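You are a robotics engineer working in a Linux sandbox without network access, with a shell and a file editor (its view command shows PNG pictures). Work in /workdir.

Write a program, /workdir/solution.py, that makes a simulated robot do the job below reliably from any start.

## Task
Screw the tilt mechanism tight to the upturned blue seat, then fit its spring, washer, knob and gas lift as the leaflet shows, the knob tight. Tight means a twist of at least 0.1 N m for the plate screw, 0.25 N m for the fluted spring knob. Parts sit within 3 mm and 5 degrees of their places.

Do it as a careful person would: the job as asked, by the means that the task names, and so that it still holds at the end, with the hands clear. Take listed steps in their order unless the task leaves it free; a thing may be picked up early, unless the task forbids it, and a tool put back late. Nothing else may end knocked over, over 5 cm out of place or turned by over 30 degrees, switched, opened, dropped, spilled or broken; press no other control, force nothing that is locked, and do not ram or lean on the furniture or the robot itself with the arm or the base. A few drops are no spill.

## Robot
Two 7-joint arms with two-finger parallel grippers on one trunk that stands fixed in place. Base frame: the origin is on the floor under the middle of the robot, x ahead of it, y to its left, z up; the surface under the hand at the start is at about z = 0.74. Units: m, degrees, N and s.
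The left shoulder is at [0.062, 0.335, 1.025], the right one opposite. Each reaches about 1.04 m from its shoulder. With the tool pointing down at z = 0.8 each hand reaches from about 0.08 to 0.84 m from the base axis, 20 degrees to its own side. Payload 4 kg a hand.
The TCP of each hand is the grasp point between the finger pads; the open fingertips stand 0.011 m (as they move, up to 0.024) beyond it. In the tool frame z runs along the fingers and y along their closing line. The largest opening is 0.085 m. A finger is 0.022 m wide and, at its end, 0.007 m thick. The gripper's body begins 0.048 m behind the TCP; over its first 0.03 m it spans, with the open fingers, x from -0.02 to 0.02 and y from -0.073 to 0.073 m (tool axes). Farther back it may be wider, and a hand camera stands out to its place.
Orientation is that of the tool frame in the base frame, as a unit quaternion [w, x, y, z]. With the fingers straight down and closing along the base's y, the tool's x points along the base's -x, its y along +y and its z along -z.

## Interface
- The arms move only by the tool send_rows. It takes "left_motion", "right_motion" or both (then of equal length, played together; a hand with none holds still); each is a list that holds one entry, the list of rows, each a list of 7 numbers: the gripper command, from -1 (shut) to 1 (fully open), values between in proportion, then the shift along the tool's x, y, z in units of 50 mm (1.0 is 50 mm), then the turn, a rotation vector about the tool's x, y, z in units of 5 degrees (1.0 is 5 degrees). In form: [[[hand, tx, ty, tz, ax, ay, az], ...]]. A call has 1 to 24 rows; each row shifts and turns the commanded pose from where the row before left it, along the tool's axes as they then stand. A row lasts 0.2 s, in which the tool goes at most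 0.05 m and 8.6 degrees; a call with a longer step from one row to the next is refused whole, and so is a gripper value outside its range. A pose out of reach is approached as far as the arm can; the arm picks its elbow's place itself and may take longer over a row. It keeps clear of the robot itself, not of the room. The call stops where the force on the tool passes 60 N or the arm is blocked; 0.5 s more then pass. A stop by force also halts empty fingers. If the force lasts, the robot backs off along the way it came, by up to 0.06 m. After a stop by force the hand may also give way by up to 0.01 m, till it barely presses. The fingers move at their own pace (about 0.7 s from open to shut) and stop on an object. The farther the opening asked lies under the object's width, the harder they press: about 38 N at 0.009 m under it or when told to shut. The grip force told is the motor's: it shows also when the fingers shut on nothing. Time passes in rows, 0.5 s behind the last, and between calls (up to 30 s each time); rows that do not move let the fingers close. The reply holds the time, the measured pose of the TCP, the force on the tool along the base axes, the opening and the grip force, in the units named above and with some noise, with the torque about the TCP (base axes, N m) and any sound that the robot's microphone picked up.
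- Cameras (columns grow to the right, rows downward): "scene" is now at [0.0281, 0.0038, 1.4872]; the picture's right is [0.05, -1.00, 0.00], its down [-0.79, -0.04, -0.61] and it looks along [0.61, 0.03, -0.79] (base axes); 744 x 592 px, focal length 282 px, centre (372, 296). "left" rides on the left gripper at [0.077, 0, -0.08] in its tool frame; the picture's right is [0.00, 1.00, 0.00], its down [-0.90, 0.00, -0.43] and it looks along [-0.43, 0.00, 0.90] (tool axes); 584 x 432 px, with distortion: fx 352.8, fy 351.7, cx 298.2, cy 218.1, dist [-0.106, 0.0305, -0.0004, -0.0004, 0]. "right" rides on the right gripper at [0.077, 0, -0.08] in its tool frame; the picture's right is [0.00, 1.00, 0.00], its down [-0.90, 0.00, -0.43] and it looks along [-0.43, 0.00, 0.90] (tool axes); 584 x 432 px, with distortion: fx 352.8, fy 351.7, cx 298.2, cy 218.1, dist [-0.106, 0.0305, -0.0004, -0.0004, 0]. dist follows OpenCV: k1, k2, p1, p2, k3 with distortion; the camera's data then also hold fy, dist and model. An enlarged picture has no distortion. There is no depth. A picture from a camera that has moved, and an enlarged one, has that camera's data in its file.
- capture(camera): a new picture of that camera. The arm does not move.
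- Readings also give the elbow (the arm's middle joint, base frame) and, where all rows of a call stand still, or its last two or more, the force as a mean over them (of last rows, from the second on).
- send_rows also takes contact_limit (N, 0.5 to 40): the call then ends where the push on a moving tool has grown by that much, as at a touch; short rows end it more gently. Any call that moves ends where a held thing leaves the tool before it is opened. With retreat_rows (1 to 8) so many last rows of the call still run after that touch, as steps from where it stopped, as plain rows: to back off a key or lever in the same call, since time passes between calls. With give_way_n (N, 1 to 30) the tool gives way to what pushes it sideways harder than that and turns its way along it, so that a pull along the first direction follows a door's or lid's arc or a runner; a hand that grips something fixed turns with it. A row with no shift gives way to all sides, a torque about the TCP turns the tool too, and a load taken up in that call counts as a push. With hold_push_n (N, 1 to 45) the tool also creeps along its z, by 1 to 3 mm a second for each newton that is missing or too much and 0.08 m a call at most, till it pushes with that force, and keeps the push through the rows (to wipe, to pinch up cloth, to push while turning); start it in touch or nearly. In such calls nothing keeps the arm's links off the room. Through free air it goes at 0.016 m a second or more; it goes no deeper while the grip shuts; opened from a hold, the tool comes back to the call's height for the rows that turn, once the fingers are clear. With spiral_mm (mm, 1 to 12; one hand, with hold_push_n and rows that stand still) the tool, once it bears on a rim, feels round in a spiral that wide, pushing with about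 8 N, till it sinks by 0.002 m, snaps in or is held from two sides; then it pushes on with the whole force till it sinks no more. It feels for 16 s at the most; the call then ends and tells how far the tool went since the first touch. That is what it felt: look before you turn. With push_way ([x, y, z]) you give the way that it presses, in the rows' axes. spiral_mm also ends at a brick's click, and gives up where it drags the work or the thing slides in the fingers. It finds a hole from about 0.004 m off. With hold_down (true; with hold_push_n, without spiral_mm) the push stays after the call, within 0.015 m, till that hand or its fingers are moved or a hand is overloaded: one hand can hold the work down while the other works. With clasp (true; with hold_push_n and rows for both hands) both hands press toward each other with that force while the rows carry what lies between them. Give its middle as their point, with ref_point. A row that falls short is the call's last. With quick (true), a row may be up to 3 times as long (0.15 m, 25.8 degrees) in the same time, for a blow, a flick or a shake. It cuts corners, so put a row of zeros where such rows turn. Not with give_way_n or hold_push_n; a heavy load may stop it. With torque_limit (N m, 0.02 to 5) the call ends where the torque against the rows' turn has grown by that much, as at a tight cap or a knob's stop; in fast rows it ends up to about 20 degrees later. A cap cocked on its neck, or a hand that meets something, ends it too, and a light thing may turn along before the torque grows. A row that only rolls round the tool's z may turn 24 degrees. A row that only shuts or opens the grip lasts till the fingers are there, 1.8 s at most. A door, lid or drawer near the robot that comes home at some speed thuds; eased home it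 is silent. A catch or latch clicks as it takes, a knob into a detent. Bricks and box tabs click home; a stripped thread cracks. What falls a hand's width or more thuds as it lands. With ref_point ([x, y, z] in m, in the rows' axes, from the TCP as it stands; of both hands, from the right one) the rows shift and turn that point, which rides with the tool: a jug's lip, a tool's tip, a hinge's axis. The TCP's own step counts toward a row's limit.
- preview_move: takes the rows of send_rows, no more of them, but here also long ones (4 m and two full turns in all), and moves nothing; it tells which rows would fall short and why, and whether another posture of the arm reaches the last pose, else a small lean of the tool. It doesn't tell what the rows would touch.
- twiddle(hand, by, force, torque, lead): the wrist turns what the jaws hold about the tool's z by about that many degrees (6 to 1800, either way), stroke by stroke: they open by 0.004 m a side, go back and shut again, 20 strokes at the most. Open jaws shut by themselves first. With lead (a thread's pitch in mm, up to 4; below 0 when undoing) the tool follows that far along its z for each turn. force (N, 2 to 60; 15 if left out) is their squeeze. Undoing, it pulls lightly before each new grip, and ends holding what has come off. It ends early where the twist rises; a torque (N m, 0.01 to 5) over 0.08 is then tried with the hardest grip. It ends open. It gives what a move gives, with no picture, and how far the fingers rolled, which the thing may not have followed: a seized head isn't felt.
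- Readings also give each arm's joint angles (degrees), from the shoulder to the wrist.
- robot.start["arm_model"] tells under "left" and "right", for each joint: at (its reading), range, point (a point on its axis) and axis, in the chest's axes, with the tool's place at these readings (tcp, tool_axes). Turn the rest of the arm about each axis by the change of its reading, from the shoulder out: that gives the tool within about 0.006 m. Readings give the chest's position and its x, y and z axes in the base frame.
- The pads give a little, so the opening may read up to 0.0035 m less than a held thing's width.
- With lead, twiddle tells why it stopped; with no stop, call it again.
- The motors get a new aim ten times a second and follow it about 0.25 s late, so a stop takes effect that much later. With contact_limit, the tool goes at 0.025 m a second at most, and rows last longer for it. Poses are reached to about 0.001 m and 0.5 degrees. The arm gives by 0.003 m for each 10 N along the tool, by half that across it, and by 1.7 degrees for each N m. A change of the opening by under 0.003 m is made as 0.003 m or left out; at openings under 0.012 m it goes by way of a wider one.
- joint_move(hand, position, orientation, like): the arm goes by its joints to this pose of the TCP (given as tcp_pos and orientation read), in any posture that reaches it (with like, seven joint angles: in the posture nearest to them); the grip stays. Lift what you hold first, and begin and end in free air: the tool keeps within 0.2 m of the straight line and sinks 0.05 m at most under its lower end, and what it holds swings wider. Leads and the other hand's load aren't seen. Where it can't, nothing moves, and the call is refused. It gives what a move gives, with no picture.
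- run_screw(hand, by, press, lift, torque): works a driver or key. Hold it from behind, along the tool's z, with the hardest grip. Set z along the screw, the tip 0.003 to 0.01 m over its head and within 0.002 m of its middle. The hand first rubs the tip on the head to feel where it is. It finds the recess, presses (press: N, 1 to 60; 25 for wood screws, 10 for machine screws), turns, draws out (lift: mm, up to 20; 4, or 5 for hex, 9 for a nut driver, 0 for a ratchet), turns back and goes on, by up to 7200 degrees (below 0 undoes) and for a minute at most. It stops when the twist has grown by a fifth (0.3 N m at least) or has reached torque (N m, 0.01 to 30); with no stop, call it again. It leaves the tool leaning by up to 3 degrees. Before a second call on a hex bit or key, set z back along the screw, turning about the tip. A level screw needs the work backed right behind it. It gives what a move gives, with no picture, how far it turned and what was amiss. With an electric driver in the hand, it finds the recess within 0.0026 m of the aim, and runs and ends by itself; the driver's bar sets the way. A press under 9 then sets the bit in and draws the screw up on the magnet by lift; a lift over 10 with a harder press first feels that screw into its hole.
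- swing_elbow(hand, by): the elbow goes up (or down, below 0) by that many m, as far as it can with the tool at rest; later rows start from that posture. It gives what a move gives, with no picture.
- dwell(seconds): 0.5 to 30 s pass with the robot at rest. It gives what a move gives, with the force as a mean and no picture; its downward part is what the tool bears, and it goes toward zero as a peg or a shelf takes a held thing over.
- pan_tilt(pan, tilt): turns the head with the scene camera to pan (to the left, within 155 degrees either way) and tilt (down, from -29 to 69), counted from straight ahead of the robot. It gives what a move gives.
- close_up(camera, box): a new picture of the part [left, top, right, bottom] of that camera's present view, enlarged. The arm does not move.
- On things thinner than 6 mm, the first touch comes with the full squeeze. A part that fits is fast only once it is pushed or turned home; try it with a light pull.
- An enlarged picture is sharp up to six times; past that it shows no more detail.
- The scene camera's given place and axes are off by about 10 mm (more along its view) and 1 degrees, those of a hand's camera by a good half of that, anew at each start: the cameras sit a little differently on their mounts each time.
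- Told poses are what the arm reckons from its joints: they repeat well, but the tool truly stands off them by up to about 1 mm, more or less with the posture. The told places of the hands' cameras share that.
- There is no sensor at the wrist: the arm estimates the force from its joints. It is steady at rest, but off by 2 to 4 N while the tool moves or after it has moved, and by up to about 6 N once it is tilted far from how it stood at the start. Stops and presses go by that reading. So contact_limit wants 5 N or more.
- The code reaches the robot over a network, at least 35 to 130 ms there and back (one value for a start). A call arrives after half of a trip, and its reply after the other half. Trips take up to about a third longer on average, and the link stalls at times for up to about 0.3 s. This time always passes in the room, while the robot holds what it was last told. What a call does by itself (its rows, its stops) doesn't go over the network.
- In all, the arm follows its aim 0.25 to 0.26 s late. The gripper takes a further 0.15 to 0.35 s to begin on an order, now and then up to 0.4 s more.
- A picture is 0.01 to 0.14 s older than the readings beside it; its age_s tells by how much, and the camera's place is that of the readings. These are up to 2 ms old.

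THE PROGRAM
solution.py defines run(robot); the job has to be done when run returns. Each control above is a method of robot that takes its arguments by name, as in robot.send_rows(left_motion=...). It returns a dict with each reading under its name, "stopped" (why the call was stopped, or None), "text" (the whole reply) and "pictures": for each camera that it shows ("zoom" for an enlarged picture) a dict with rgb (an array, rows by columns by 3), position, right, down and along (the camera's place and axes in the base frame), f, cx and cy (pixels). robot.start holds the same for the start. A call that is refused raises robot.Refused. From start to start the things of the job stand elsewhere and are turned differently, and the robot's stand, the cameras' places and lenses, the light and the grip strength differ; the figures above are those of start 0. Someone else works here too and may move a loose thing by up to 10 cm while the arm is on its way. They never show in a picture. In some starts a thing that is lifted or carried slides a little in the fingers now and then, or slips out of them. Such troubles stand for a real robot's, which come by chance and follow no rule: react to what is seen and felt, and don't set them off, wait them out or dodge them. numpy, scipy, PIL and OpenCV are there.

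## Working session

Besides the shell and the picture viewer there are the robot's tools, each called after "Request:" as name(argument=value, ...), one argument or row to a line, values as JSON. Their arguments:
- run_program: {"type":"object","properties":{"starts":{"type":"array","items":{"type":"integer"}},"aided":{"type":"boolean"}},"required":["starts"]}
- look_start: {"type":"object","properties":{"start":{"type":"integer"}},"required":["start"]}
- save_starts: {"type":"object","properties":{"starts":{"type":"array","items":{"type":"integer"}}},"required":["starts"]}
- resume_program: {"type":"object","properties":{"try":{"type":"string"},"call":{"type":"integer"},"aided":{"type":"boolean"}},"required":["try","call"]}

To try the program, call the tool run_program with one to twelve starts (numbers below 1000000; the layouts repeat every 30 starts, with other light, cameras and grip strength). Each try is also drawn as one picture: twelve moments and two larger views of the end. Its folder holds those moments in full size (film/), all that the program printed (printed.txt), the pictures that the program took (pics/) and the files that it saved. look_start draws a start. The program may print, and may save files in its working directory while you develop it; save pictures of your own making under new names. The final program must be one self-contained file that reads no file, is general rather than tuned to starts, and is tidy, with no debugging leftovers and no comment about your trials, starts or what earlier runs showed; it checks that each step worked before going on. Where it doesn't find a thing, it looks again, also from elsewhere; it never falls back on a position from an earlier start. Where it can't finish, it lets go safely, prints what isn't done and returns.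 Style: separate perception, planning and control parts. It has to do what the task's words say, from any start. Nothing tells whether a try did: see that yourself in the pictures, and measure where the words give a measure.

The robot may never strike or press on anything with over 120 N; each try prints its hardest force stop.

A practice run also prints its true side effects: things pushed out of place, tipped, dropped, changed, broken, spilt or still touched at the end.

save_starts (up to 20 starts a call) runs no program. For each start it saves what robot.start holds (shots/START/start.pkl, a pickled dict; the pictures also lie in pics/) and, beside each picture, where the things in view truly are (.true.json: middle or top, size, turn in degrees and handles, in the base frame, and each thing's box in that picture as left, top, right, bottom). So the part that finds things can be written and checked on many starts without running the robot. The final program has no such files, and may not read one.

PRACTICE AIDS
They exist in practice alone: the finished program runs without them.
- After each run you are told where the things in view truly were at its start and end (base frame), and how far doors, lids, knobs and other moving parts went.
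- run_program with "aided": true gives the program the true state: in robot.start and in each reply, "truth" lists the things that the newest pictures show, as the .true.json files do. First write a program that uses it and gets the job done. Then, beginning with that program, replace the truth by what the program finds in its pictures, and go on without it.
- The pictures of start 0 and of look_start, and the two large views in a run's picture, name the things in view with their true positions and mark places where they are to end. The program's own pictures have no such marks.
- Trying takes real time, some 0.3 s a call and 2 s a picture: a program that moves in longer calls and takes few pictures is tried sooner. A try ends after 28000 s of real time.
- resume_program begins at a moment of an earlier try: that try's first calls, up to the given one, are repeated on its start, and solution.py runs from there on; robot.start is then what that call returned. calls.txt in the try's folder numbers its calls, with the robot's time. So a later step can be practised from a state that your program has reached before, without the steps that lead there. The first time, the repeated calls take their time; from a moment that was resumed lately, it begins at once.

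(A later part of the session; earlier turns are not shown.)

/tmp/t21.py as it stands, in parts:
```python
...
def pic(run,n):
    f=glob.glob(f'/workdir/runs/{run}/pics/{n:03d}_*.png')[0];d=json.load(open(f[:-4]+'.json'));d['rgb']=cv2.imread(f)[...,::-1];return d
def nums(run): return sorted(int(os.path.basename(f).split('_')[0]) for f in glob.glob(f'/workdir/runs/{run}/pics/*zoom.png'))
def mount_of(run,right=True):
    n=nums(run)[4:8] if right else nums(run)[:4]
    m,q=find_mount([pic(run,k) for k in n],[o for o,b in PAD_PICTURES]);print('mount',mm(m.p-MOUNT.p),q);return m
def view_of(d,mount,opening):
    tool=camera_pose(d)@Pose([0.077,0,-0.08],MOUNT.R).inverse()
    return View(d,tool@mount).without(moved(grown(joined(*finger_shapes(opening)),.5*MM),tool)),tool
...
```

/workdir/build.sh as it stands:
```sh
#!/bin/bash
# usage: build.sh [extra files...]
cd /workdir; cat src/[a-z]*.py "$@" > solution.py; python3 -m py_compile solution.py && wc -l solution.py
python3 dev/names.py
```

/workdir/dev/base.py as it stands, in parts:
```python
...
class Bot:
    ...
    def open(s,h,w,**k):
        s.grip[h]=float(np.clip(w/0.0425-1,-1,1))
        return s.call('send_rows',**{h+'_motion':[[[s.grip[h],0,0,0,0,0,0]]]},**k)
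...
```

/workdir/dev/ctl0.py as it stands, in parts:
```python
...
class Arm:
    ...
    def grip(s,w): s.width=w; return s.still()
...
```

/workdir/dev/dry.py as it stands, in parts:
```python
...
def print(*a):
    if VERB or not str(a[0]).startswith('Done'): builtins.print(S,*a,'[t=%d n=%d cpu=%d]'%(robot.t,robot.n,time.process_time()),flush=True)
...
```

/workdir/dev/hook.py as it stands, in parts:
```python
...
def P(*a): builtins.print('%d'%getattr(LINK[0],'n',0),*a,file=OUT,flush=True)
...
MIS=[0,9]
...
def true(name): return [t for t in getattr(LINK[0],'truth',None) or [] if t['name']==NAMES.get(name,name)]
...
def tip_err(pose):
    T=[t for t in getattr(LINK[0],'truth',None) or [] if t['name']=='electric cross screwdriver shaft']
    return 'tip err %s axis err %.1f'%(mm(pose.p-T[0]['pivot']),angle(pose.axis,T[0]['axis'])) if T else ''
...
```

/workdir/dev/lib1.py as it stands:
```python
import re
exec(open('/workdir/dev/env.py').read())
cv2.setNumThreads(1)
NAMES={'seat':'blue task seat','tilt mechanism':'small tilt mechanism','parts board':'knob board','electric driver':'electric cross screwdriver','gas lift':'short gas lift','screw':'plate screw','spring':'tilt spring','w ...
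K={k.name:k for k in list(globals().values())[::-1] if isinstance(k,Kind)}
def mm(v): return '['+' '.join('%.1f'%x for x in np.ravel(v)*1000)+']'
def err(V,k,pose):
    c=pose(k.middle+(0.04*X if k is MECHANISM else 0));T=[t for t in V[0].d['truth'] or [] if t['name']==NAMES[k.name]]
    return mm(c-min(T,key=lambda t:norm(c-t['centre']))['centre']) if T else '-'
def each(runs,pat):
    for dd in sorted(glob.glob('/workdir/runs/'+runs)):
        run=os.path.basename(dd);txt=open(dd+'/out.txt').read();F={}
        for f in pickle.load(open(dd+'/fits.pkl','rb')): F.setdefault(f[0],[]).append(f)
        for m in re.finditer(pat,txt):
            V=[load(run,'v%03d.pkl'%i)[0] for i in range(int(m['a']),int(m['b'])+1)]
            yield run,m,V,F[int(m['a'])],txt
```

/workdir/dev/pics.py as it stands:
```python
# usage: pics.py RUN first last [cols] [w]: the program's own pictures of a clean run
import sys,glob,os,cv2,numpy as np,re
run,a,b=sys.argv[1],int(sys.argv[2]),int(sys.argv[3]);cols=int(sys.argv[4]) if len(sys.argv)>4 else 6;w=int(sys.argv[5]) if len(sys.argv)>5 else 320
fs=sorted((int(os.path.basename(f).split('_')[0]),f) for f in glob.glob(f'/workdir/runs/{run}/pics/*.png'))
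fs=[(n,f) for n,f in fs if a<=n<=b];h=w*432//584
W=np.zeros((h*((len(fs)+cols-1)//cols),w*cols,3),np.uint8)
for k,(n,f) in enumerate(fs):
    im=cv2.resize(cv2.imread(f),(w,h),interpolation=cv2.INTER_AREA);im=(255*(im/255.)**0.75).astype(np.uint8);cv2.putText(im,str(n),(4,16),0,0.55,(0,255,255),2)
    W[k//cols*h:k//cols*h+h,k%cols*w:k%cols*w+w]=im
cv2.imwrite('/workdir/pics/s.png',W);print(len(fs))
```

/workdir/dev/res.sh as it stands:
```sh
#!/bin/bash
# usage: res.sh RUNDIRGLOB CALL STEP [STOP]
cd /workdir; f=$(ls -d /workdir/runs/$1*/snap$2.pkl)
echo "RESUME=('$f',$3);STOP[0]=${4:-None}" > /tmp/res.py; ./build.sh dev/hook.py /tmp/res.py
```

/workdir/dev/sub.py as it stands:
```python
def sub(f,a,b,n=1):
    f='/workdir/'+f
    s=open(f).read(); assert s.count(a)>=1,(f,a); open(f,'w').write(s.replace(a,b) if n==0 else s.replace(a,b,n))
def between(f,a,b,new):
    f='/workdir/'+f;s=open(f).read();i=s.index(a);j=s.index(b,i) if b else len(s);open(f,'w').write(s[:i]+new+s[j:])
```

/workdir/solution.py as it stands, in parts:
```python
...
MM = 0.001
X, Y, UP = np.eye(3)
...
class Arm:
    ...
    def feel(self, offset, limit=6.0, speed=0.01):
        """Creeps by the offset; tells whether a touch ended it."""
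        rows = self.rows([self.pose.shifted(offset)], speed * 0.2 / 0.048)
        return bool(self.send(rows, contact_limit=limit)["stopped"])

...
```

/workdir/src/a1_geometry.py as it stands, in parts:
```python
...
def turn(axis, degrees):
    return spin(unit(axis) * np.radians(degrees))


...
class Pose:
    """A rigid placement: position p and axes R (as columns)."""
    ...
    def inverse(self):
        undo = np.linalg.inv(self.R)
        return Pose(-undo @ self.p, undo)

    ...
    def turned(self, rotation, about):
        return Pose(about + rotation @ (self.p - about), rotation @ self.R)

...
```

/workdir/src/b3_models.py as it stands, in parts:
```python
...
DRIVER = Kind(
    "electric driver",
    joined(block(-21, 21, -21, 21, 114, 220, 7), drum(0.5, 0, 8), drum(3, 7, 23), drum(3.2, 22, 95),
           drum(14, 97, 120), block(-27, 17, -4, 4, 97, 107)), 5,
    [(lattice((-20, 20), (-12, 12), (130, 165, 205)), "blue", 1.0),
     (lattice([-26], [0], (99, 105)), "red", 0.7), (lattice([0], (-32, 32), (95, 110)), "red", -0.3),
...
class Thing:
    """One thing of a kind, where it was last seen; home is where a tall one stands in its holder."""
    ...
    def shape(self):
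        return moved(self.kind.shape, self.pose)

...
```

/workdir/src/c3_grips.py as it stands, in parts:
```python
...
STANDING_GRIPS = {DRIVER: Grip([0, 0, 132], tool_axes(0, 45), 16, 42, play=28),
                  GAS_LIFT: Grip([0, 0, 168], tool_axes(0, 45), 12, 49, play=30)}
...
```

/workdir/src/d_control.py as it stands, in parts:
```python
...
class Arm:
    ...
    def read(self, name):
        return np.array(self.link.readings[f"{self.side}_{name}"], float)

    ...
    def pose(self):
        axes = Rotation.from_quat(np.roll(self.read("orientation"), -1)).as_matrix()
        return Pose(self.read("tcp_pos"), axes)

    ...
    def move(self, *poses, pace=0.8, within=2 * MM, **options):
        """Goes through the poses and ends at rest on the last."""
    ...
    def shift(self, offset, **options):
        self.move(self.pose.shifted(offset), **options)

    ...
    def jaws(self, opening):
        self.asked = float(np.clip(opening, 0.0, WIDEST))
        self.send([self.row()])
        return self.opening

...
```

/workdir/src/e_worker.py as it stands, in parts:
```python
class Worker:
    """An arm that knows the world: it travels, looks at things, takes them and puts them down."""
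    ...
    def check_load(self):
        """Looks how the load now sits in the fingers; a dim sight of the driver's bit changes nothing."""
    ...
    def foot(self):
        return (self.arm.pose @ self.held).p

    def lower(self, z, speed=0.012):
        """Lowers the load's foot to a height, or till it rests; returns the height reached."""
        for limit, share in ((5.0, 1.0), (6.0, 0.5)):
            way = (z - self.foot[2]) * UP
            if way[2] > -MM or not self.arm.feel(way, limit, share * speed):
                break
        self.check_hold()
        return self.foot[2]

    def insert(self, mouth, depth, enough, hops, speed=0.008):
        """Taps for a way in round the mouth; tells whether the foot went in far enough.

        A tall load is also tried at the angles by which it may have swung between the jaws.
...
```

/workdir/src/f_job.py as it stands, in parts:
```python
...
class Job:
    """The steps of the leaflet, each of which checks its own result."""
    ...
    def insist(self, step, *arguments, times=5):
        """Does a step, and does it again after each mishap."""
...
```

View /workdir/pics/s.png

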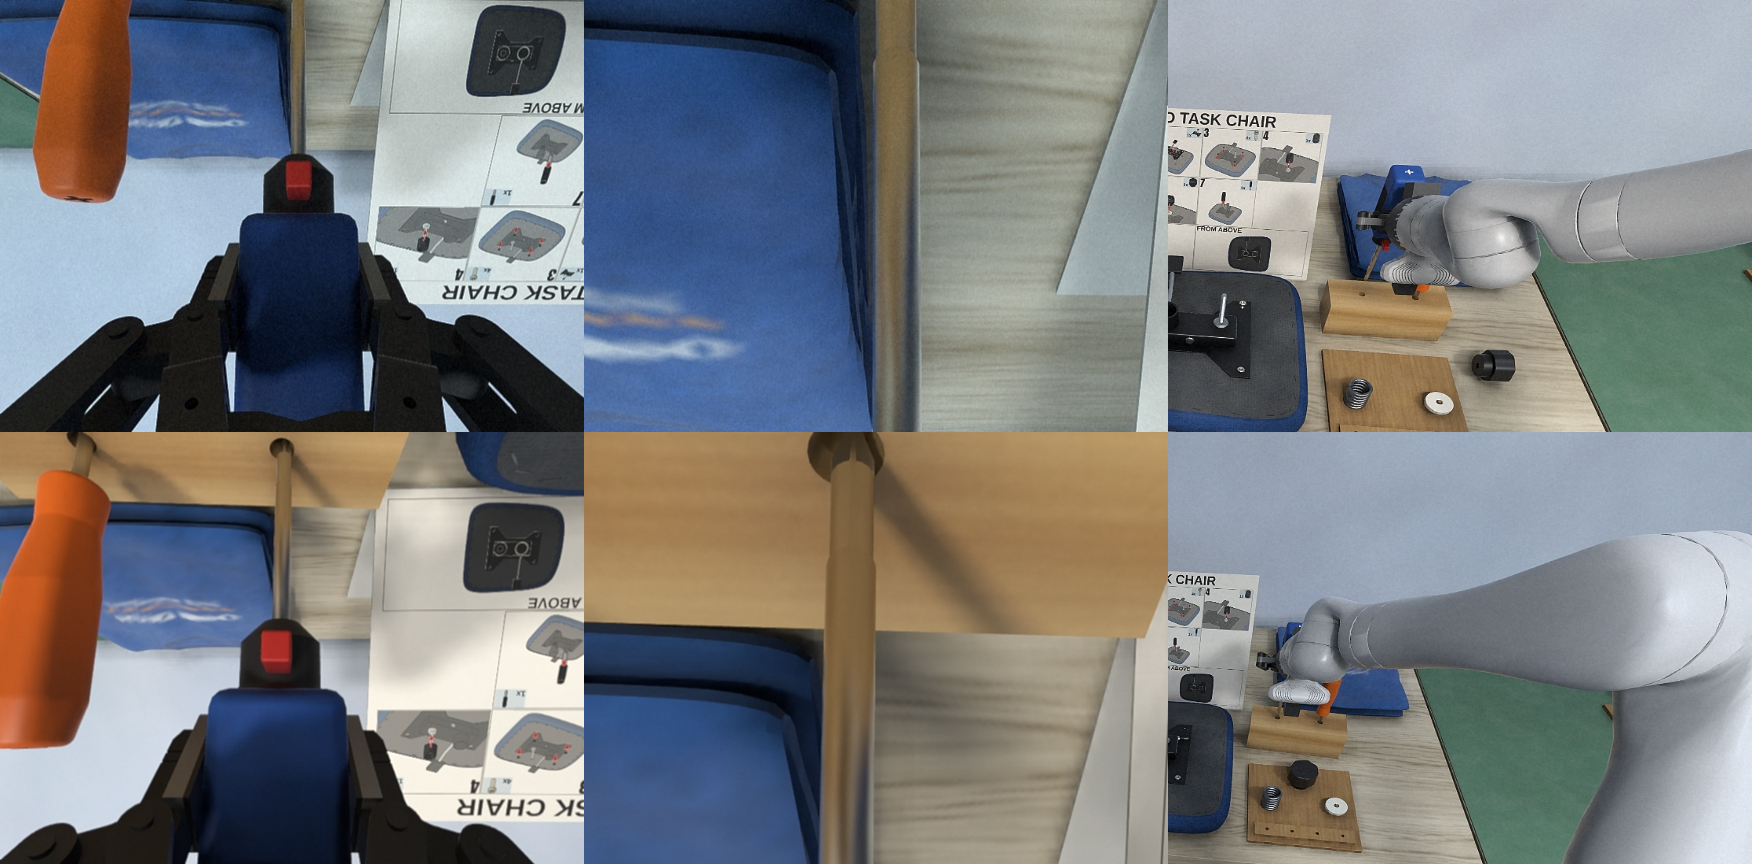

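```bash
cd /workdir && cat runs/049_start69/printed.txt; python3 dev/pics.py 049_start69 800 1200 6 310; cat > /tmp/t22.py <<'EOF'
exec(open('/tmp/t21.py').read().split("if __name__")[0])
run=sys.argv[1];m=mount_of(run);g=STANDING_GRIPS[DRIVER]
class FA:
    opening=0.041
    def look(s,point=None,half=0):
        n=s.q.pop(0);v,s.pose=view_of(pic(run,n),m,0.041);s.used.append(n);return v
w=Worker.__new__(Worker);w.arm=a=FA();w.load=Thing(DRIVER,Pose());w.grip=g;w.held=g.tool.inverse();w.best_sight=0
G=globals()
def spy(name):
    f=G[name]
    def h(*x):
        D[0]+=1;r=f(*x);D[0]-=1
        if not D[0]: print('   ',name,mm((g.tool@a.pose.inverse()@r[0]).p),'q %.2f'%r[1])
        return r
    G[name]=h
D=[0]
for k in('find_held','find_slid','find_bit'): spy(k)
N=[n for n in nums(run) if int(sys.argv[2])<=n<=int(sys.argv[3])]
for i,n in enumerate(N):
    d=pic(run,n)
    im=d['rgb'].astype(float);c=im[im.shape[0]*3//4,im.shape[1]//2]
    if d['f']<520 and c[2]>1.5*c[0]:
        a.q=N[i:i+2];a.used=[];a.pose=view_of(d,m,0.041)[1];print(n,'tool',mm(a.pose.p))
        w.check_load();h=g.tool@w.held;print('  ->',a.used,mm(h.p),'tilt %.1f'%h.tilt,'slid',w.slid)
EOF
python3 /tmp/t22.py 049_start69 600 1200
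```

```text
Done: finding the parts.
Done: putting the mechanism on the seat.
Done: finding the small parts.
Mishap: the screw is not where it was.
Mishap: the electric driver does not go back into its holder.
Mishap: the electric driver does not go back into its holder.
Done: screwing the mechanism tight.
Done: fitting the spring.
Done: fitting the washer.
Done: fitting the knob.
Done: tightening the knob.
Done: fitting the gas lift.
14
mount [1.4 5.3 7.4] 0.956Traceback (most recent call last):
  File "/tmp/t22.py", line 7, in <module>
    w=Worker.__new__(Worker);w.arm=a=FA();w.load=Thing(DRIVER,Pose());w.grip=g;w.held=g.tool.inverse();w.best_sight=0
      ^^^^^^
NameError: name 'Worker' is not defined
```

View /workdir/pics/s.png

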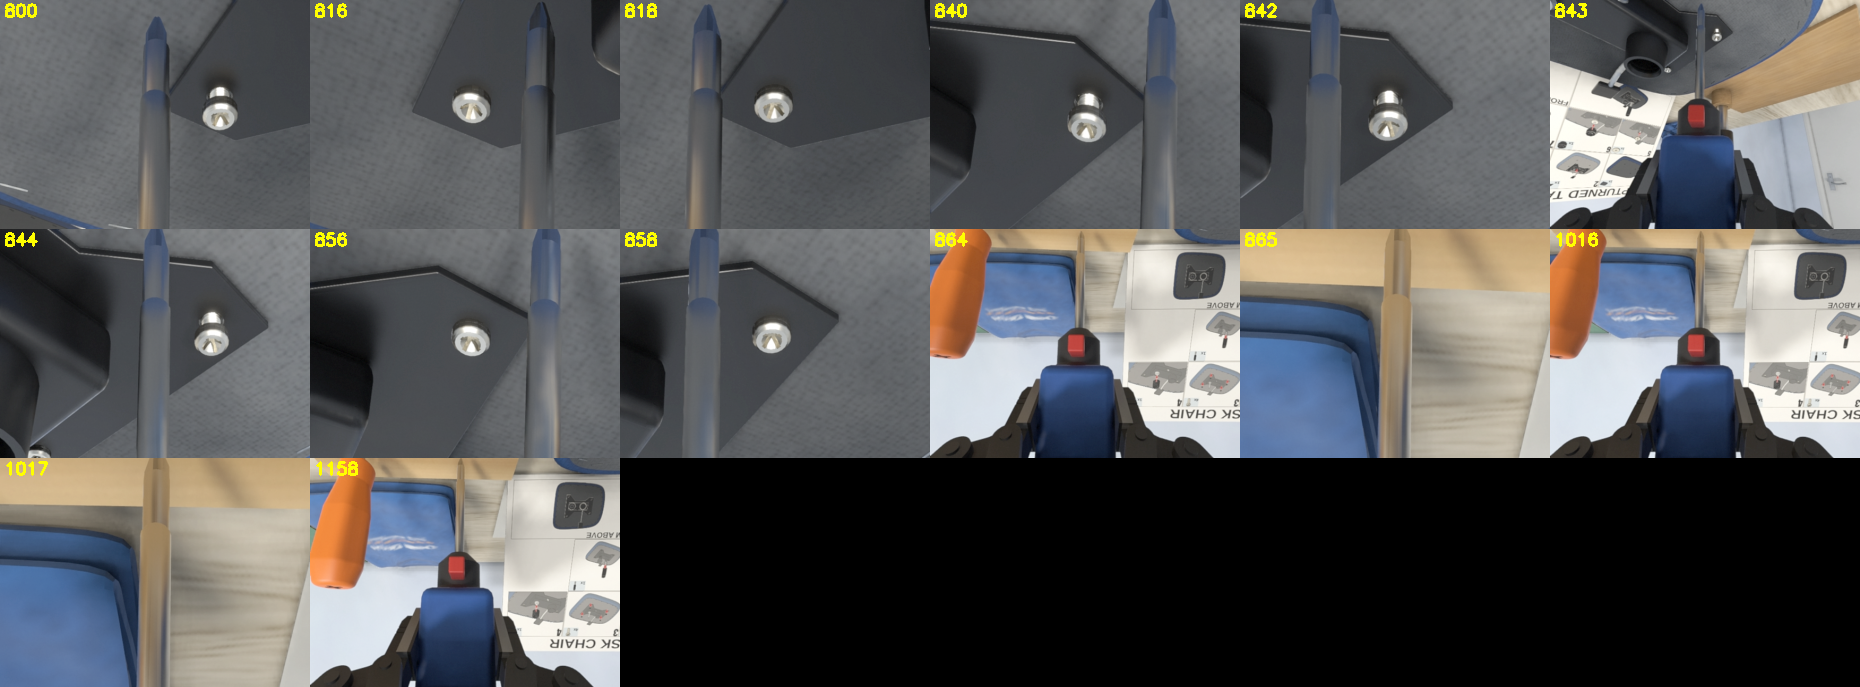

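```bash
cd /workdir && sed -n '936,946p' runs/049_start69/calls.txt; head -3 runs/049_start69/calls.txt; cat runs/051_start69/calls.txt | tail -8; cat dev/env.py; sed -n '758,764p' runs/049_start63/calls.txt; tail -7 runs/050_start63/calls.txt
```

```text
936 1315.0 s preview_move
937 1315.1 s preview_move
938 1316.1 s send_rows
939 1317.0 s send_rows
940 1317.1 s close_up
941 1318.8 s close_up
942 1320.1 s send_rows
943 1321.1 s send_rows
944 1322.2 s send_rows
945 1325.6 s send_rows
946 1326.6 s send_rows
1 0.1 s close_up
2 0.2 s close_up
3 1.4 s send_rows
938 1322.2 s send_rows
939 1323.2 s send_rows
940 1323.3 s close_up
941 1325.0 s close_up
942 1325.1 s close_up
943 1325.2 s close_up
944 1325.3 s capture
945 1325.4 s close_up
import pickle,sys,glob,json,os,time
for _f in sorted(glob.glob('/workdir/src/[a-c]*.py')): exec(compile(open(_f).read(),_f,'exec'))
np.set_printoptions(precision=4,suppress=True,linewidth=170)
def toolpose(o,h,z=None):
    w,x,y,zz=o[h+'_orientation']; T=Pose(o[h+'_tcp_pos'],Rotation.from_quat([x,y,zz,w]).as_matrix())
    if z is not None: T=Pose(T.p,camera_pose(z).R@MOUNT.R.T)
    return T
def draw(view,outline=None,col=(255,0,0),im=None,gamma=0.6,r=1):
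    if im is None: im=np.ascontiguousarray((255*(view.rgb/255.)**gamma).astype(np.uint8))
    if outline is not None:
        for u,v in view.project(np.atleast_2d(outline)[:,:3]):
            if abs(u)<5000 and abs(v)<5000: cv2.circle(im,(int(round(u*8)),int(round(v*8))),8*r,col,-1,cv2.LINE_AA,3)
    return im
def show(ims,cols=3,w=584,name='s'):
    ims=[cv2.resize(i,(w,int(i.shape[0]*w/i.shape[1])),interpolation=cv2.INTER_AREA) for i in ims];h=max(i.shape[0] for i in ims)
    W=np.zeros((h*((len(ims)+cols-1)//cols),w*cols,3),np.uint8)
    for k,i in enumerate(ims): W[k//cols*h:k//cols*h+i.shape[0],k%cols*w:k%cols*w+w]=i if i.ndim==3 else i[...,None]
    cv2.imwrite(f'/workdir/pics/{name}.png',W[...,::-1])
def label(im,t): cv2.putText(im,str(t),(4,16),0,0.55,(255,255,0),2); return im
def load(run,pat='v*.pkl'):
    out=[]
    for f in sorted(glob.glob((glob.glob(f'/workdir/runs/{run}')+glob.glob(f'/workdir/runs/{run}*'))[0]+'/'+pat)):
        d=pickle.load(open(f,'rb'))
        if 'png' in d: d['rgb']=cv2.imdecode(d['png'],1)
        v=View(d,Pose(d['p'],d['R'])).without(fingers_of(d));v.d=d;v.name=os.path.basename(f)[1:4];out.append(v)
    return out
def sheet(V,cols=4,w=480,gamma=0.7): show([label(draw(v,gamma=gamma),v.name+' '+v.d['tag']) for v in V],cols,w)

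def fingers_of(d):
    if d.get('mount') is None: return ()
    T=Pose(d['p'],d['R'])@Pose(*d['mount']).inverse();r=d['readings']
    side=min(('left','right'),key=lambda h:norm(T.p-r[h+'_tcp_pos']))
    d['tool']=T;d['side']=side;d['opening']=r[side+'_opening']
    return moved(joined(*finger_shapes(r[side+'_opening'])),T)
def truth_of(run): return pickle.load(open(f'/workdir/runs/{run}/truth.pkl','rb'))
758 973.9 s send_rows
759 976.1 s send_rows
760 977.1 s send_rows
761 977.3 s close_up
762 980.1 s send_rows
763 981.1 s send_rows
764 982.2 s send_rows
759 976.7 s send_rows
760 977.8 s send_rows
761 977.9 s close_up
762 978.0 s close_up
763 978.2 s close_up
764 978.4 s capture
765 978.5 s close_up
```

```bash
cd /workdir && for r in "69 790 1095" "63 755 1020"; do set -- $r; awk -v a=$2 -v b=$3 '$1>=a && $1<=b {printf "%s%.1f ", ($4=="close_up"?"\n[" $1 " look] ":($4=="send_rows"?"":"p")), $2-t} {t=$2}' runs/049_start$1/calls.txt; echo; echo; done; sed -i '1a for _f in sorted(glob.glob("/workdir/src/[d-f]*.py")): exec(compile(open(_f).read(),_f,"exec"))' /tmp/t22.py; python3 /tmp/t22.py 049_start69 600 1200;  python3 /tmp/t22.py 049_start63 600 1200
```

```text
1.1 4.8 1.0 
[793 look] 0.0 
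[794 look] 1.7 1.2 1.0 0.9 3.4 5.0 2.8 1.7 1.0 1.0 1.0 3.2 2.4 3.0 1.6 1.1 1.0 2.1 1.8 1.1 1.4 1.0 1.0 2.0 1.8 1.5 1.0 1.0 1.7 1.8 1.0 1.0 2.4 2.0 2.4 2.3 1.0 1.0 1.7 2.5 2.5 1.0 1.6 1.0 1.0 3.8 4.0 2.2 1.6 1.0 3.6 4.4 2.2 1.6 1.0 3.8 5.1 2.3 1.8 1.0 3.6 4.7 2.0 1.8 1.0 3.6 4.9 2.5 1.8 1.0 1.0 1.0 3.2 1.0 1.0 1.0 1.0 2.4 1.7 1.0 1.0 1.0 2.0 1.8 1.0 1.0 1.0 1.0 2.3 0.9 1.0 3.6 3.5 3.0 1.6 0.9 1.0 1.0 3.8 4.3 2.2 1.8 1.0 1.0 1.1 3.6 4.4 2.5 1.8 0.9 4.2 3.5 3.9 2.3 1.0 3.6 3.4 4.3 1.8 1.0 1.6 3.0 4.2 2.2 1.6 1.0 3.6 3.5 2.5 1.5 1.0 1.0 3.6 3.5 2.5 1.6 1.0 0.9 1.0 2.7 1.2 1.2 p0.1 p0.1 1.0 0.9 
[940 look] 0.1 
[941 look] 1.7 1.3 1.0 1.1 3.4 1.0 1.0 1.1 1.0 2.2 1.7 1.2 1.4 2.0 1.8 1.1 1.4 1.0 0.9 2.4 1.7 1.2 1.6 2.4 1.8 1.9 2.0 1.0 2.4 2.4 1.0 2.6 2.5 2.3 1.0 1.6 3.6 1.3 1.9 1.2 1.0 0.9 1.0 2.2 1.8 0.9 1.0 1.0 1.0 2.0 1.7 1.1 1.0 1.0 0.9 2.8 1.0 1.1 1.0 1.0 3.4 4.8 2.4 1.8 0.9 1.0 1.0 3.4 2.8 4.8 1.6 1.8 1.8 2.3 1.0 1.0 0.9 1.0 1.6 1.6 1.2 1.7 1.0 1.0 3.8 4.7 2.6 1.8 1.0 3.6 5.2 2.1 1.8 1.0 2.2 1.0 1.0 1.0 0.9 3.6 4.6 2.5 1.7 1.0 3.6 4.6 1.9 1.7 1.0 1.0 3.4 3.0 2.4 1.4 0.9 1.0 1.7 1.0 1.0 1.0 0.9 2.3 1.0 1.0 1.0 1.0 2.2 1.0 1.0 1.0 1.0 0.9 3.7 1.2 1.2 p0.1 p0.1 1.0 
[1079 look] 0.0 2.8 3.2 5.5 2.5 1.9 1.0 1.2 0.9 1.9 1.6 1.0 1.4 0.9 1.0 1.7 1.8 


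[755 look] 0.4 p1.6 p0.2 1.1 2.2 1.0 
[761 look] 0.2 2.8 1.0 1.1 2.5 1.1 1.0 2.4 1.0 1.5 2.6 1.0 1.4 2.7 1.0 1.6 1.1 1.0 2.6 1.0 1.9 1.0 1.1 2.8 1.0 2.1 3.5 1.0 2.2 1.1 1.0 3.1 2.5 2.2 1.0 1.7 2.3 1.0 1.1 2.5 1.1 1.0 1.0 1.1 2.2 1.0 1.1 2.9 1.0 1.1 1.1 2.5 1.1 1.0 1.1 2.4 1.1 1.0 1.1 2.6 1.1 1.0 2.3 1.0 1.1 2.4 1.1 1.0 2.2 1.1 1.0 1.0 2.5 1.0 1.0 1.2 1.0 2.2 1.1 1.0 1.0 1.1 2.6 1.0 1.1 1.0 1.1 2.1 1.0 1.1 1.0 1.0 2.7 1.0 1.0 1.1 1.0 2.2 1.1 1.0 1.1 1.0 2.7 1.1 1.0 1.1 1.1 2.3 1.2 1.2 p0.2 p0.1 1.1 1.0 
[875 look] 0.2 3.0 2.5 1.0 1.1 1.0 2.4 1.0 1.5 2.0 1.0 1.4 2.8 1.1 1.8 3.4 5.7 2.2 1.9 1.8 1.0 2.2 1.1 2.0 2.3 2.3 1.0 3.4 2.6 1.0 1.3 1.9 1.8 1.7 1.1 1.0 2.2 2.0 1.1 1.2 1.1 1.1 2.1 1.7 1.0 1.1 1.0 1.0 2.4 1.7 1.0 1.0 2.5 1.7 1.1 1.0 2.2 1.6 1.1 1.0 1.1 1.0 2.1 1.6 1.1 1.0 1.9 1.7 1.1 1.0 1.2 2.1 1.7 1.1 1.1 2.2 1.8 1.0 1.1 1.0 2.1 1.7 1.1 1.0 1.1 1.7 1.8 1.2 1.0 1.0 2.4 1.6 1.1 1.0 2.3 1.8 1.0 1.0 1.1 1.0 2.0 1.7 1.0 1.1 1.1 1.0 2.0 1.9 1.0 1.1 1.0 2.0 1.8 1.0 1.0 1.1 1.8 1.6 1.0 1.1 1.0 1.1 2.2 1.6 1.1 1.2 p0.2 p0.2 1.0 
[1004 look] 0.2 2.8 2.9 1.0 1.0 1.1 1.0 2.4 1.1 1.2 3.5 5.4 3.6 1.4 2.2 1.9 p0.3 

mount [1.4 5.3 7.4] 0.956
641 tool [729.2 -132.6 881.6]
    find_held [-0.0 -0.6 7.3] q 0.06
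    find_slid [-37.7 1.9 7.6] q 0.30
  -> [641] [-37.7 1.9 7.6] tilt 18.6 slid True
651 tool [799.9 -133.6 961.1]
    find_held [-28.1 1.6 1.2] q 0.50
    find_slid [-17.1 0.3 -1.2] q 0.56
  -> [651] [-28.1 1.6 1.2] tilt 14.3 slid True
663 tool [673.2 242.1 957.7]
    find_held [-27.7 1.9 1.1] q 0.54
    find_slid [11.9 0.5 -1.2] q 0.60
  -> [663] [-27.7 1.9 1.1] tilt 14.2 slid True
769 tool [618.2 5.1 958.8]
    find_held [-27.0 1.2 1.2] q 0.60
    find_slid [-2.0 0.1 -0.9] q 0.66
  -> [769] [-27.0 1.2 1.2] tilt 13.9 slid True
799 tool [727.7 11.8 958.0]
    find_held [-18.4 0.5 -4.0] q 0.59
    find_slid [-2.3 -0.1 -3.9] q 0.68
  -> [799] [-18.4 0.5 -4.0] tilt 10.3 slid True
843 tool [614.8 181.5 959.1]
    find_held [-19.7 0.8 -4.2] q 0.61
    find_slid [-6.3 0.1 -6.5] q 0.65
  -> [843] [-19.7 0.8 -4.2] tilt 10.7 slid True
864 tool [799.8 -133.6 970.3]
    find_held [-17.9 0.2 -4.6] q 0.67
    find_slid [-8.4 0.1 -5.5] q 0.72
  -> [864] [-17.9 0.2 -4.6] tilt 10.0 slid True
1016 tool [800.3 -134.4 970.0]
    find_held [-16.7 -0.2 -4.8] q 0.67
    find_slid [-8.4 -0.1 -5.6] q 0.72
  -> [1016] [-16.7 -0.2 -4.8] tilt 9.5 slid True
1158 tool [800.1 -133.8 970.2]
    find_held [-7.4 -0.3 -8.7] q 0.65
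    find_slid [-7.3 -0.3 -9.0] q 0.73
  -> [1158] [-7.4 -0.3 -8.7] tilt 5.5 slid False
mount [-1.5 -0.6 -10.2] 0.8300653594771242
677 tool [682.4 -249.8 882.4]
    find_held [-0.4 -0.5 -0.1] q 0.07
    find_slid [-22.5 -0.3 30.0] q 0.31
    find_bit [-87.7 3.5 -49.3] q 0.00
  -> [677, 684] [-22.5 -0.3 30.0] tilt 10.2 slid True
684 tool [753.2 -249.3 961.9]
    find_held [-23.3 -0.4 30.4] q 0.36
    find_slid [-15.8 -0.5 -1.0] q 0.62
  -> [684] [-15.8 -0.5 -1.0] tilt 6.1 slid True
699 tool [684.3 40.1 958.4]
    find_held [-14.5 -0.9 -1.0] q 0.58
    find_slid [-17.4 -1.1 -0.4] q 0.56
  -> [699] [-14.5 -0.9 -1.0] tilt 5.6 slid False
755 tool [530.0 -104.9 959.5]
    find_held [-15.8 0.4 -0.8] q 0.63
    find_slid [-1.8 0.6 -1.3] q 0.66
  -> [755] [-15.8 0.4 -0.8] tilt 6.1 slid True
779 tool [655.7 -97.9 958.2]
    find_held [-17.8 0.2 -0.5] q 0.68
    find_slid [-5.3 0.1 0.1] q 0.69
  -> [779] [-17.8 0.2 -0.5] tilt 7.0 slid True
819 tool [657.7 -98.2 959.4]
    find_held [-18.1 0.3 -3.5] q 0.58
    find_slid [-28.8 0.3 -2.4] q 0.66
  -> [819] [-18.1 0.3 -3.5] tilt 7.0 slid True
826 tool [751.2 -248.7 973.0]
    find_held [-17.9 -0.3 -3.6] q 0.67
    find_slid [-14.9 -0.4 -5.9] q 0.66
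  -> [826] [-17.9 -0.3 -3.6] tilt 7.0 slid True
942 tool [751.5 -248.5 973.0]
    find_held [-17.8 -0.6 -3.9] q 0.67
    find_slid [-17.3 -0.6 -5.5] q 0.66
  -> [942] [-17.8 -0.6 -3.9] tilt 6.9 slid True
1074 tool [751.1 -248.9 973.3]
    find_held [-13.5 -0.6 -7.9] q 0.59
    find_slid [-14.2 -0.6 -8.9] q 0.69
  -> [1074] [-14.2 -0.6 -8.9] tilt 6.8 slid True
1116 tool [688.4 -248.8 882.5]
    find_held [-17.0 -1.2 -6.0] q 0.09
    find_slid [-41.3 -0.3 13.5] q 0.36
  -> [1116] [-41.3 -0.3 13.5] tilt 20.4 slid True
1126 tool [758.7 -248.3 962.4]
    find_held [-41.3 -0.8 12.9] q 0.40
    find_slid [-31.8 -0.2 0.2] q 0.61
  -> [1126] [-31.8 -0.2 0.2] tilt 16.3 slid True
1136 tool [655.2 -99.0 961.0]
    find_held [-31.5 0.4 -0.3] q 0.57
    find_slid [0.3 0.9 -5.1] q 0.64
  -> [1136] [-31.5 0.4 -0.3] tilt 16.1 slid True
1163 tool [532.5 97.1 958.1]
    find_held [-29.9 0.2 -0.8] q 0.56
    find_slid [-2.1 0.6 -3.5] q 0.65
  -> [1163] [-29.9 0.2 -0.8] tilt 15.5 slid True
```

```bash
cd /workdir && python3 - <<'EOF'
exec(open('dev/sub.py').read())
sub('src/e_worker.py','''        """Lowers the load's foot to a height, or till it rests; returns the height reached."""
        for limit, share in ((5.0, 1.0), (6.0, 0.5)):
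            way = (z - self.foot[2]) * UP
            if way[2] > -MM or not self.arm.feel(way, limit, share * speed):
                break
''','''        """Lowers the load's foot to a height, or till it rests; returns the height reached.

        A tall load that binds on its way down a hole is pushed on more firmly.
        """
        for limit, share in ((5.0, 1.0), (6.0, 0.5), (16.0, 0.7)):
            way = (z - self.foot[2]) * UP
            if limit > 10 and not (self.tall_load and -0.07 < way[2] < -0.01):
                break
            if way[2] > -MM or not self.arm.feel(way, limit, share * speed):
                break
''')
EOF
dev/res.sh 048_start48 981 8 && grep -c . solution.py
```

```text
3038 solution.py
2549
```

Request:
resume_program(
  try="048_start48",
  call=981,
  aided=true,
)

```text
start 48: the program ran to its end; ended at 1515 s after 59 calls; force stops 0; side effects: none; picture: runs/052_start48/film.png
truly, at the start (base frame, m): blue task seat middle [0.648, 0.034, 0.767], turned -90.0 degrees; small tilt mechanism middle [0.608, 0.367, 0.798], turned -90.0 degrees; tilt spring middle [0.568, -0.231, 0.77], turned -90.0 degrees; spring washer middle [0.568, -0.351, 0.762], turned -90.0 degrees; short gas lift middle [0.753, 0.314, 0.871], turned -90.0 degrees; plate screw middle [0.457, -0.317, 0.744], turned -104.0 degrees; plate screw middle [0.526, -0.322, 0.753], turned -168.0 degrees; plate screw middle [0.617, -0.371, 0.753], turned -102.0 degrees; plate screw middle [0.547, -0.301, 0.753], turned -118.0 degrees; fluted spring knob middle [0.633, -0.291, 0.771], turned -90.0 degrees; electric cross screwdriver middle [0.764, -0.241, 0.899], turned -95.0 degrees; knob board middle [0.578, -0.291, 0.753],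 turned -90.0 degrees; way bar (green end pushed in: it drives in; red: o middle [0.76, -0.241, 0.848], slid to 0.005 (shut -0.005, open 0.005); cross screwdriver middle [0.758, -0.327, 0.841], turned -95.0 degrees; electric cross screwdriver shaft middle [0.765, -0.241, 0.795], turned to -0.1 degrees (shut 0.0, open 360.0); tool block middle [0.762, -0.283, 0.775], turned -95.0 degrees
truly, at the end (base frame, m): blue task seat middle [0.647, 0.034, 0.767], turned -90.0 degrees; small tilt mechanism middle [0.687, 0.033, 0.844], turned -90.0 degrees; tilt spring middle [0.568, -0.231, 0.77], turned -90.0 degrees; spring washer middle [0.568, -0.351, 0.762], turned -90.0 degrees; short gas lift middle [0.647, 0.065, 0.945], turned -135.0 degrees; plate screw middle [0.575, -0.055, 0.795], turned 139.0 degrees; plate screw middle [0.597, 0.12, 0.795], turned -150.0 degrees; plate screw middle [0.697, 0.12, 0.79], turned 3.0 degrees; plate screw middle [0.719, -0.055, 0.795], turned -75.0 degrees; fluted spring knob middle [0.647, -0.02, 0.894], turned -135.0 degrees
truly, parts that move: way bar (green end pushed in: it drives in; red: o slides from -5 (shut) to 5 (open) mm: 5 at the start, -5 to 5 on the way, -5 at the end; electric cross screwdriver shaft turns from 0 (shut) to 360 (open) degrees: -0.1 at the start, -14464.1 to -0.1 on the way, -14464.1 at the end
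```

```bash
cd /workdir && cat runs/052_start48/out.txt | cut -c1-170; paste <(cut -d' ' -f1,2,4 runs/048_start48/calls.txt) <(cut -d' ' -f2,4 runs/052_start48/calls.txt) | awk 'NR%70==1 || NR==981'; grep "inspect\|^[0-9]* screw\|## " runs/048_start48/out.txt | tail -14 | cut -c1-120
```

```text
990 level gas lift v1-2 [755.1 314.0 749.0] -0.0 q 0.78 err [2.1 -0.0 1.0] tilt 0/0
994   joint_move left [  19   18   31   92  -57   56 -100]
997  near take_standing v3-3 [-1.4 -0.9 0.2] q 0.78
1004  took gas lift op [48.0] off [0.0 -0.3 1.0] F [-2.3 -1.3  0.2]
1006  sunk gas lift v4-4 foot [0.0 -0.0 1.0] q 0.81 err [0.9 -0.4 1.0] tilt 0/1
1006  slid gas lift v4-4 foot [-1.3 -0.2 -2.1] turn 1.5 q 0.79
1012  near find_socket v5-6 [-0.2 -2.4 -0.0] q 0.73
1013  sunk gas lift v7-7 foot [-0.0 -0.0 -0.5] q 0.73 err [-0.5 -1.4 2.3] tilt 0/1
1013  slid gas lift v7-7 foot [-0.4 -1.2 -2.1] turn 0.8 q 0.65
1022   lower to [818.0] foot [647.6 62.7 823.6] F [-0.2  0.2 -3.9]
1022   insert True taps 2  -6.7 -27.4 foot-mouth [0.6 -0.3 -27.4]
1031   joint_move left [-26  43 -95  78  52  90 146]
1036  near proud v8-9 [2.1 -1.2 -0.6] q 0.55
1036 inspect gas lift [-0.6] err [2.3 -0.9 0.4] tilt 0/0
1036 ## Done: fitting the gas lift. t=1505
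1 0.1 close_up	0.1 close_up
71 92.6 send_rows	92.6 send_rows
141 180.0 send_rows	180.0 send_rows
211 259.7 send_rows	259.7 send_rows
281 344.6 preview_move	344.6 preview_move
351 447.5 send_rows	447.5 send_rows
421 551.7 preview_move	551.7 preview_move
491 655.2 close_up	654.5 close_up
561 754.4 close_up	752.7 close_up
631 844.0 send_rows	843.5 send_rows
701 919.6 preview_move	918.5 preview_move
771 1016.1 send_rows	1008.8 send_rows
841 1105.5 send_rows	1097.6 send_rows
911 1254.4 send_rows	1249.3 send_rows
981 1415.6 preview_move	1411.3 preview_move
704 screw 1 [-16.6] askew [0.4]
714 screw 2 [-11.9] askew [0.7]
732 screw 2 [-16.9] askew [0.6]
745 ## Done: screwing the mechanism tight. t=976
785 inspect spring [0.8] err [-0.5 0.8 0.5] tilt 0/0
785 ## Done: fitting the spring. t=1024
825 inspect washer [0.7] err [-0.4 0.3 0.4] tilt 0/0
825 ## Done: fitting the washer. t=1070
870 inspect knob [1.0] err [-0.5 -0.3 -0.4] tilt 0/0
870 ## Done: fitting the knob. t=1135
981 inspect knob [0.7] err [-0.6 -0.5 -0.1] tilt 0/0
981 ## Done: tightening the knob. t=1405
1038 inspect gas lift [-1.5] err [3.2 -1.1 -0.5] tilt 0/0
1038 ## Done: fitting the gas lift. t=1505
```

```bash
cd /workdir && cat > dev/t_tall.py <<'EOF'

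MIS[1]=14
def swing_test(j):
    for deg,slide in SW:
        try:
            j.insist(j.take_standing,"right",j.driver);w=j.workers["right"];a=w.arm
            w.insert(j.driver.home.p+0.064*UP,0.05,0.04,w.HOPS)
            a.move(a.pose.turned(turn(a.pose.R[:,1],deg),a.pose(w.grip.pinch)),pace=0.15,within=0.01)
            if slide:
                a.jaws(0.046);a.shift(slide*UP,pace=0.2);a.jaws(0.028)
            a.shift(0.085*UP,pace=0.2,within=0.01)
            P('== swung',deg,slide);w.check_load();P('  now',tip_err(a.pose@w.held),'slid',w.slid)
            j.insist(j.return_driver,times=3);P('  back',true('electric driver'))
        except Failure as e: P('TEST FAILED',e)
SW=[(9,0),(-9,0),(14,0),(6,0.004)]
_s2=Job.steps
def steps2(j):
    S=_s2(j);return S[:2]+[('swing',lambda:swing_test(j))]*bool(SW)+S[-1:]
Job.steps=steps2
EOF
./build.sh dev/hook.py dev/t_tall.py
```

```text
3056 solution.py
```

Request:
run_program(
  starts=[63,64,69],
  aided=true,
)

```text
start 63: the program ran to its end; ended at 1154 s after 970 calls; force stops 0; side effects: seat drivers pz was pushed out of place; picture: runs/053_start63/film.png
truly, at the start (base frame, m): blue task seat middle [0.648, 0.034, 0.767], turned -90.0 degrees; small tilt mechanism middle [0.608, 0.367, 0.798], turned -90.0 degrees; tilt spring middle [0.568, -0.231, 0.77], turned -90.0 degrees; spring washer middle [0.568, -0.351, 0.762], turned -90.0 degrees; short gas lift middle [0.753, 0.314, 0.871], turned -90.0 degrees; plate screw middle [0.467, -0.234, 0.744], turned -51.0 degrees; plate screw middle [0.543, -0.304, 0.753], turned -165.0 degrees; plate screw middle [0.503, -0.313, 0.761], turned -90.0 degrees; plate screw middle [0.473, -0.367, 0.749], turned -119.0 degrees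; fluted spring knob middle [0.651, -0.446, 0.766], turned 3.0 degrees; electric cross screwdriver middle [0.756, -0.248, 0.899], turned -90.0 degrees; cross screwdriver middle [0.757, -0.334, 0.841], turned -90.0 degrees; knob board middle [0.578, -0.291, 0.753], turned -90.0 degrees; way bar (green end pushed in: it drives in; red: o middle [0.752, -0.248, 0.848], slid to 0.005 (shut -0.005, open 0.005); electric cross screwdriver shaft middle [0.757, -0.248, 0.795], turned to -0.1 degrees (shut 0.0, open 360.0); tool block middle [0.757, -0.291, 0.775], turned -90.0 degrees
truly, at the end (base frame, m): blue task seat middle [0.648, 0.034, 0.767], turned -90.0 degrees; small tilt mechanism middle [0.688, 0.033, 0.844], turned -90.0 degrees; tilt spring middle [0.568, -0.231, 0.77], turned -90.0 degrees; spring washer middle [0.568, -0.351, 0.762], turned -90.0 degrees; short gas lift middle [0.753, 0.314, 0.871], turned -90.0 degrees; plate screw middle [0.467, -0.234, 0.744], turned -51.0 degrees; plate screw middle [0.543, -0.304, 0.753], turned -165.0 degrees; plate screw middle [0.473, -0.367, 0.749], turned -119.0 degrees; fluted spring knob middle [0.651, -0.446, 0.766], turned 3.0 degrees; cross screwdriver middle [0.742, -0.336, 0.841], turned -117.0 degrees; knob board middle [0.578, -0.291, 0.753], turned -90.0 degrees; tool block middle [0.736, -0.292, 0.775], turned -80.0 degrees; way bar (green end pushed in: it drives in; red: o middle [0.817, -0.282, 0.761], slid to 0.005 (shut -0.005, open 0.005); electric cross screwdriver middle [0.821, -0.332, 0.761], turned -77.0 degrees; electric cross screwdriver shaft middle [0.822, -0.228, 0.761], turned to -16.8 degrees (shut 0.0, open 360.0)
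truly, parts that move: way bar (green end pushed in: it drives in; red: o slides from -5 (shut) to 5 (open) mm: 5 at the start, 5 to 5 on the way, 5 at the end; electric cross screwdriver shaft turns from 0 (shut) to 360 (open) degrees: -0.1 at the start, -16.8 to -0.1 on the way, -16.8 at the end
Mishap: the electric driver was missed.
Mishap: the electric driver was missed.
Mishap: the electric driver has slid in the fingers.
Mishap: the electric driver has slid in the fingers.
Mishap: the electric driver was not found.
Mishap: the fallen electric driver was not found.
Mishap: the fallen electric driver was not found.
Mishap: the electric driver was not found.
Mishap: the electric driver was not found.
Mishap: the electric driver was not found.
Mishap: the electric driver was not found.
Mishap: the electric driver was not found.
Mishap: the electric driver was not found.
Mishap: the electric driver was not found.

start 64: the program ran to its end; ended at 860 s after 674 calls; force stops 0; side effects: none; picture: runs/053_start64/film.png
truly, at the start (base frame, m): blue task seat middle [0.648, 0.105, 0.767], turned -90.0 degrees; small tilt mechanism middle [0.608, 0.438, 0.798], turned -90.0 degrees; tilt spring middle [0.568, -0.16, 0.77], turned -90.0 degrees; spring washer middle [0.568, -0.28, 0.762], turned -90.0 degrees; short gas lift middle [0.753, 0.385, 0.871], turned -90.0 degrees; plate screw middle [0.471, -0.227, 0.748], turned 130.0 degrees; plate screw middle [0.503, -0.241, 0.761], turned -177.0 degrees; plate screw middle [0.636, -0.307, 0.753], turned -144.0 degrees; plate screw middle [0.503, -0.286, 0.761], turned -90.0 degrees; fluted spring knob middle [0.633, -0.22, 0.771], turned -90.0 degrees; electric cross screwdriver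 middle [0.756, -0.178, 0.899], turned -90.0 degrees; knob board middle [0.578, -0.22, 0.753], turned -90.0 degrees; way bar (green end pushed in: it drives in; red: o middle [0.752, -0.178, 0.848], slid to 0.005 (shut -0.005, open 0.005); cross screwdriver middle [0.757, -0.264, 0.841], turned -90.0 degrees
truly, at the end (base frame, m): blue task seat middle [0.65, 0.104, 0.767], turned -90.0 degrees; small tilt mechanism middle [0.69, 0.103, 0.844], turned -90.0 degrees; tilt spring middle [0.564, -0.159, 0.77], turned -85.0 degrees; spring washer middle [0.567, -0.279, 0.762], turned -90.0 degrees; short gas lift middle [0.753, 0.385, 0.871], turned -90.0 degrees; plate screw middle [0.468, -0.232, 0.744], turned -139.0 degrees; plate screw middle [0.501, -0.241, 0.761], turned -176.0 degrees; plate screw middle [0.635, -0.306, 0.753], turned -144.0 degrees; plate screw middle [0.501, -0.286, 0.761], turned -89.0 degrees; fluted spring knob middle [0.624, -0.245, 0.771], turned -109.0 degrees
truly, parts that move: way bar (green end pushed in: it drives in; red: o slides from -5 (shut) to 5 (open) mm: 5 at the start, -5 to 5 on the way, -5 at the end; electric cross screwdriver shaft turns from 0 (shut) to 360 (open) degrees: -0.1 at the start, -69.9 to -0.1 on the way, -69.9 at the end
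Mishap: the electric driver was not found.
Mishap: the electric driver was missed.
Mishap: the electric driver was missed.
Mishap: <<run_path>.Kind object at 0x7f5821d73b50>.
Mishap: <<run_path>.Kind object at 0x7f5821d73b50>.
Mishap: <<run_path>.Kind object at 0x7f5821d73b50>.
Mishap: <<run_path>.Kind object at 0x7f5821d73b50>.
Mishap: <<run_path>.Kind object at 0x7f5821d73b50>.
Gave up: <<run_path>.Kind object at 0x7f5821d73b50>. Not done: swing; fitting the gas lift.

start 69: the program ran to its end; ended at 768 s after 603 calls; force stops 0; side effects: none; picture: runs/053_start69/film.png
truly, at the start (base frame, m): blue task seat middle [0.683, 0.14, 0.767], turned -90.0 degrees; small tilt mechanism middle [0.643, 0.473, 0.798], turned -90.0 degrees; tilt spring middle [0.603, -0.125, 0.77], turned -90.0 degrees; spring washer middle [0.603, -0.245, 0.762], turned -90.0 degrees; short gas lift middle [0.788, 0.42, 0.871], turned -90.0 degrees; plate screw middle [0.628, -0.296, 0.748], turned -116.0 degrees; plate screw middle [0.488, -0.173, 0.744], turned 123.0 degrees; plate screw middle [0.674, -0.28, 0.753], turned -138.0 degrees; plate screw middle [0.518, -0.281, 0.752], turned -53.0 degrees; fluted spring knob middle [0.668, -0.185, 0.771], turned -90.0 degrees; knob board middle [0.613, -0.185, 0.753], turned -90.0 degrees; electric cross screwdriver middle [0.803, -0.132, 0.899], turned -94.0 degrees
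truly, at the end (base frame, m): blue task seat middle [0.683, 0.14, 0.767], turned -90.0 degrees; small tilt mechanism middle [0.724, 0.139, 0.844], turned -90.0 degrees; tilt spring middle [0.603, -0.125, 0.77], turned -90.0 degrees; spring washer middle [0.601, -0.245, 0.762], turned -97.0 degrees; short gas lift middle [0.788, 0.42, 0.871], turned -90.0 degrees; plate screw middle [0.628, -0.297, 0.748], turned -122.0 degrees; plate screw middle [0.488, -0.173, 0.744], turned 123.0 degrees; plate screw middle [0.674, -0.28, 0.753], turned -138.0 degrees; plate screw middle [0.518, -0.281, 0.752], turned -21.0 degrees; fluted spring knob middle [0.644, -0.233, 0.771], turned -120.0 degrees
truly, parts that move: way bar (green end pushed in: it drives in; red: o slides from -5 (shut) to 5 (open) mm: 5 at the start, -5 to 5 on the way, -5 at the end; electric cross screwdriver shaft turns from 0 (shut) to 360 (open) degrees: -0.1 at the start, -63.1 to -0.1 on the way, -9.9 at the end
Mishap: the electric driver was not found.
Mishap: the electric driver was not found.
Mishap: the right arm fell short by 3 mm.
Mishap: <<run_path>.Kind object at 0x7ff08c833b50>.
Mishap: <<run_path>.Kind object at 0x7ff08c833b50>.
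Mishap: <<run_path>.Kind object at 0x7ff08c833b50>.
Mishap: <<run_path>.Kind object at 0x7ff08c833b50>.
Mishap: <<run_path>.Kind object at 0x7ff08c833b50>.
Gave up: <<run_path>.Kind object at 0x7ff08c833b50>. Not done: swing; fitting the gas lift.
```

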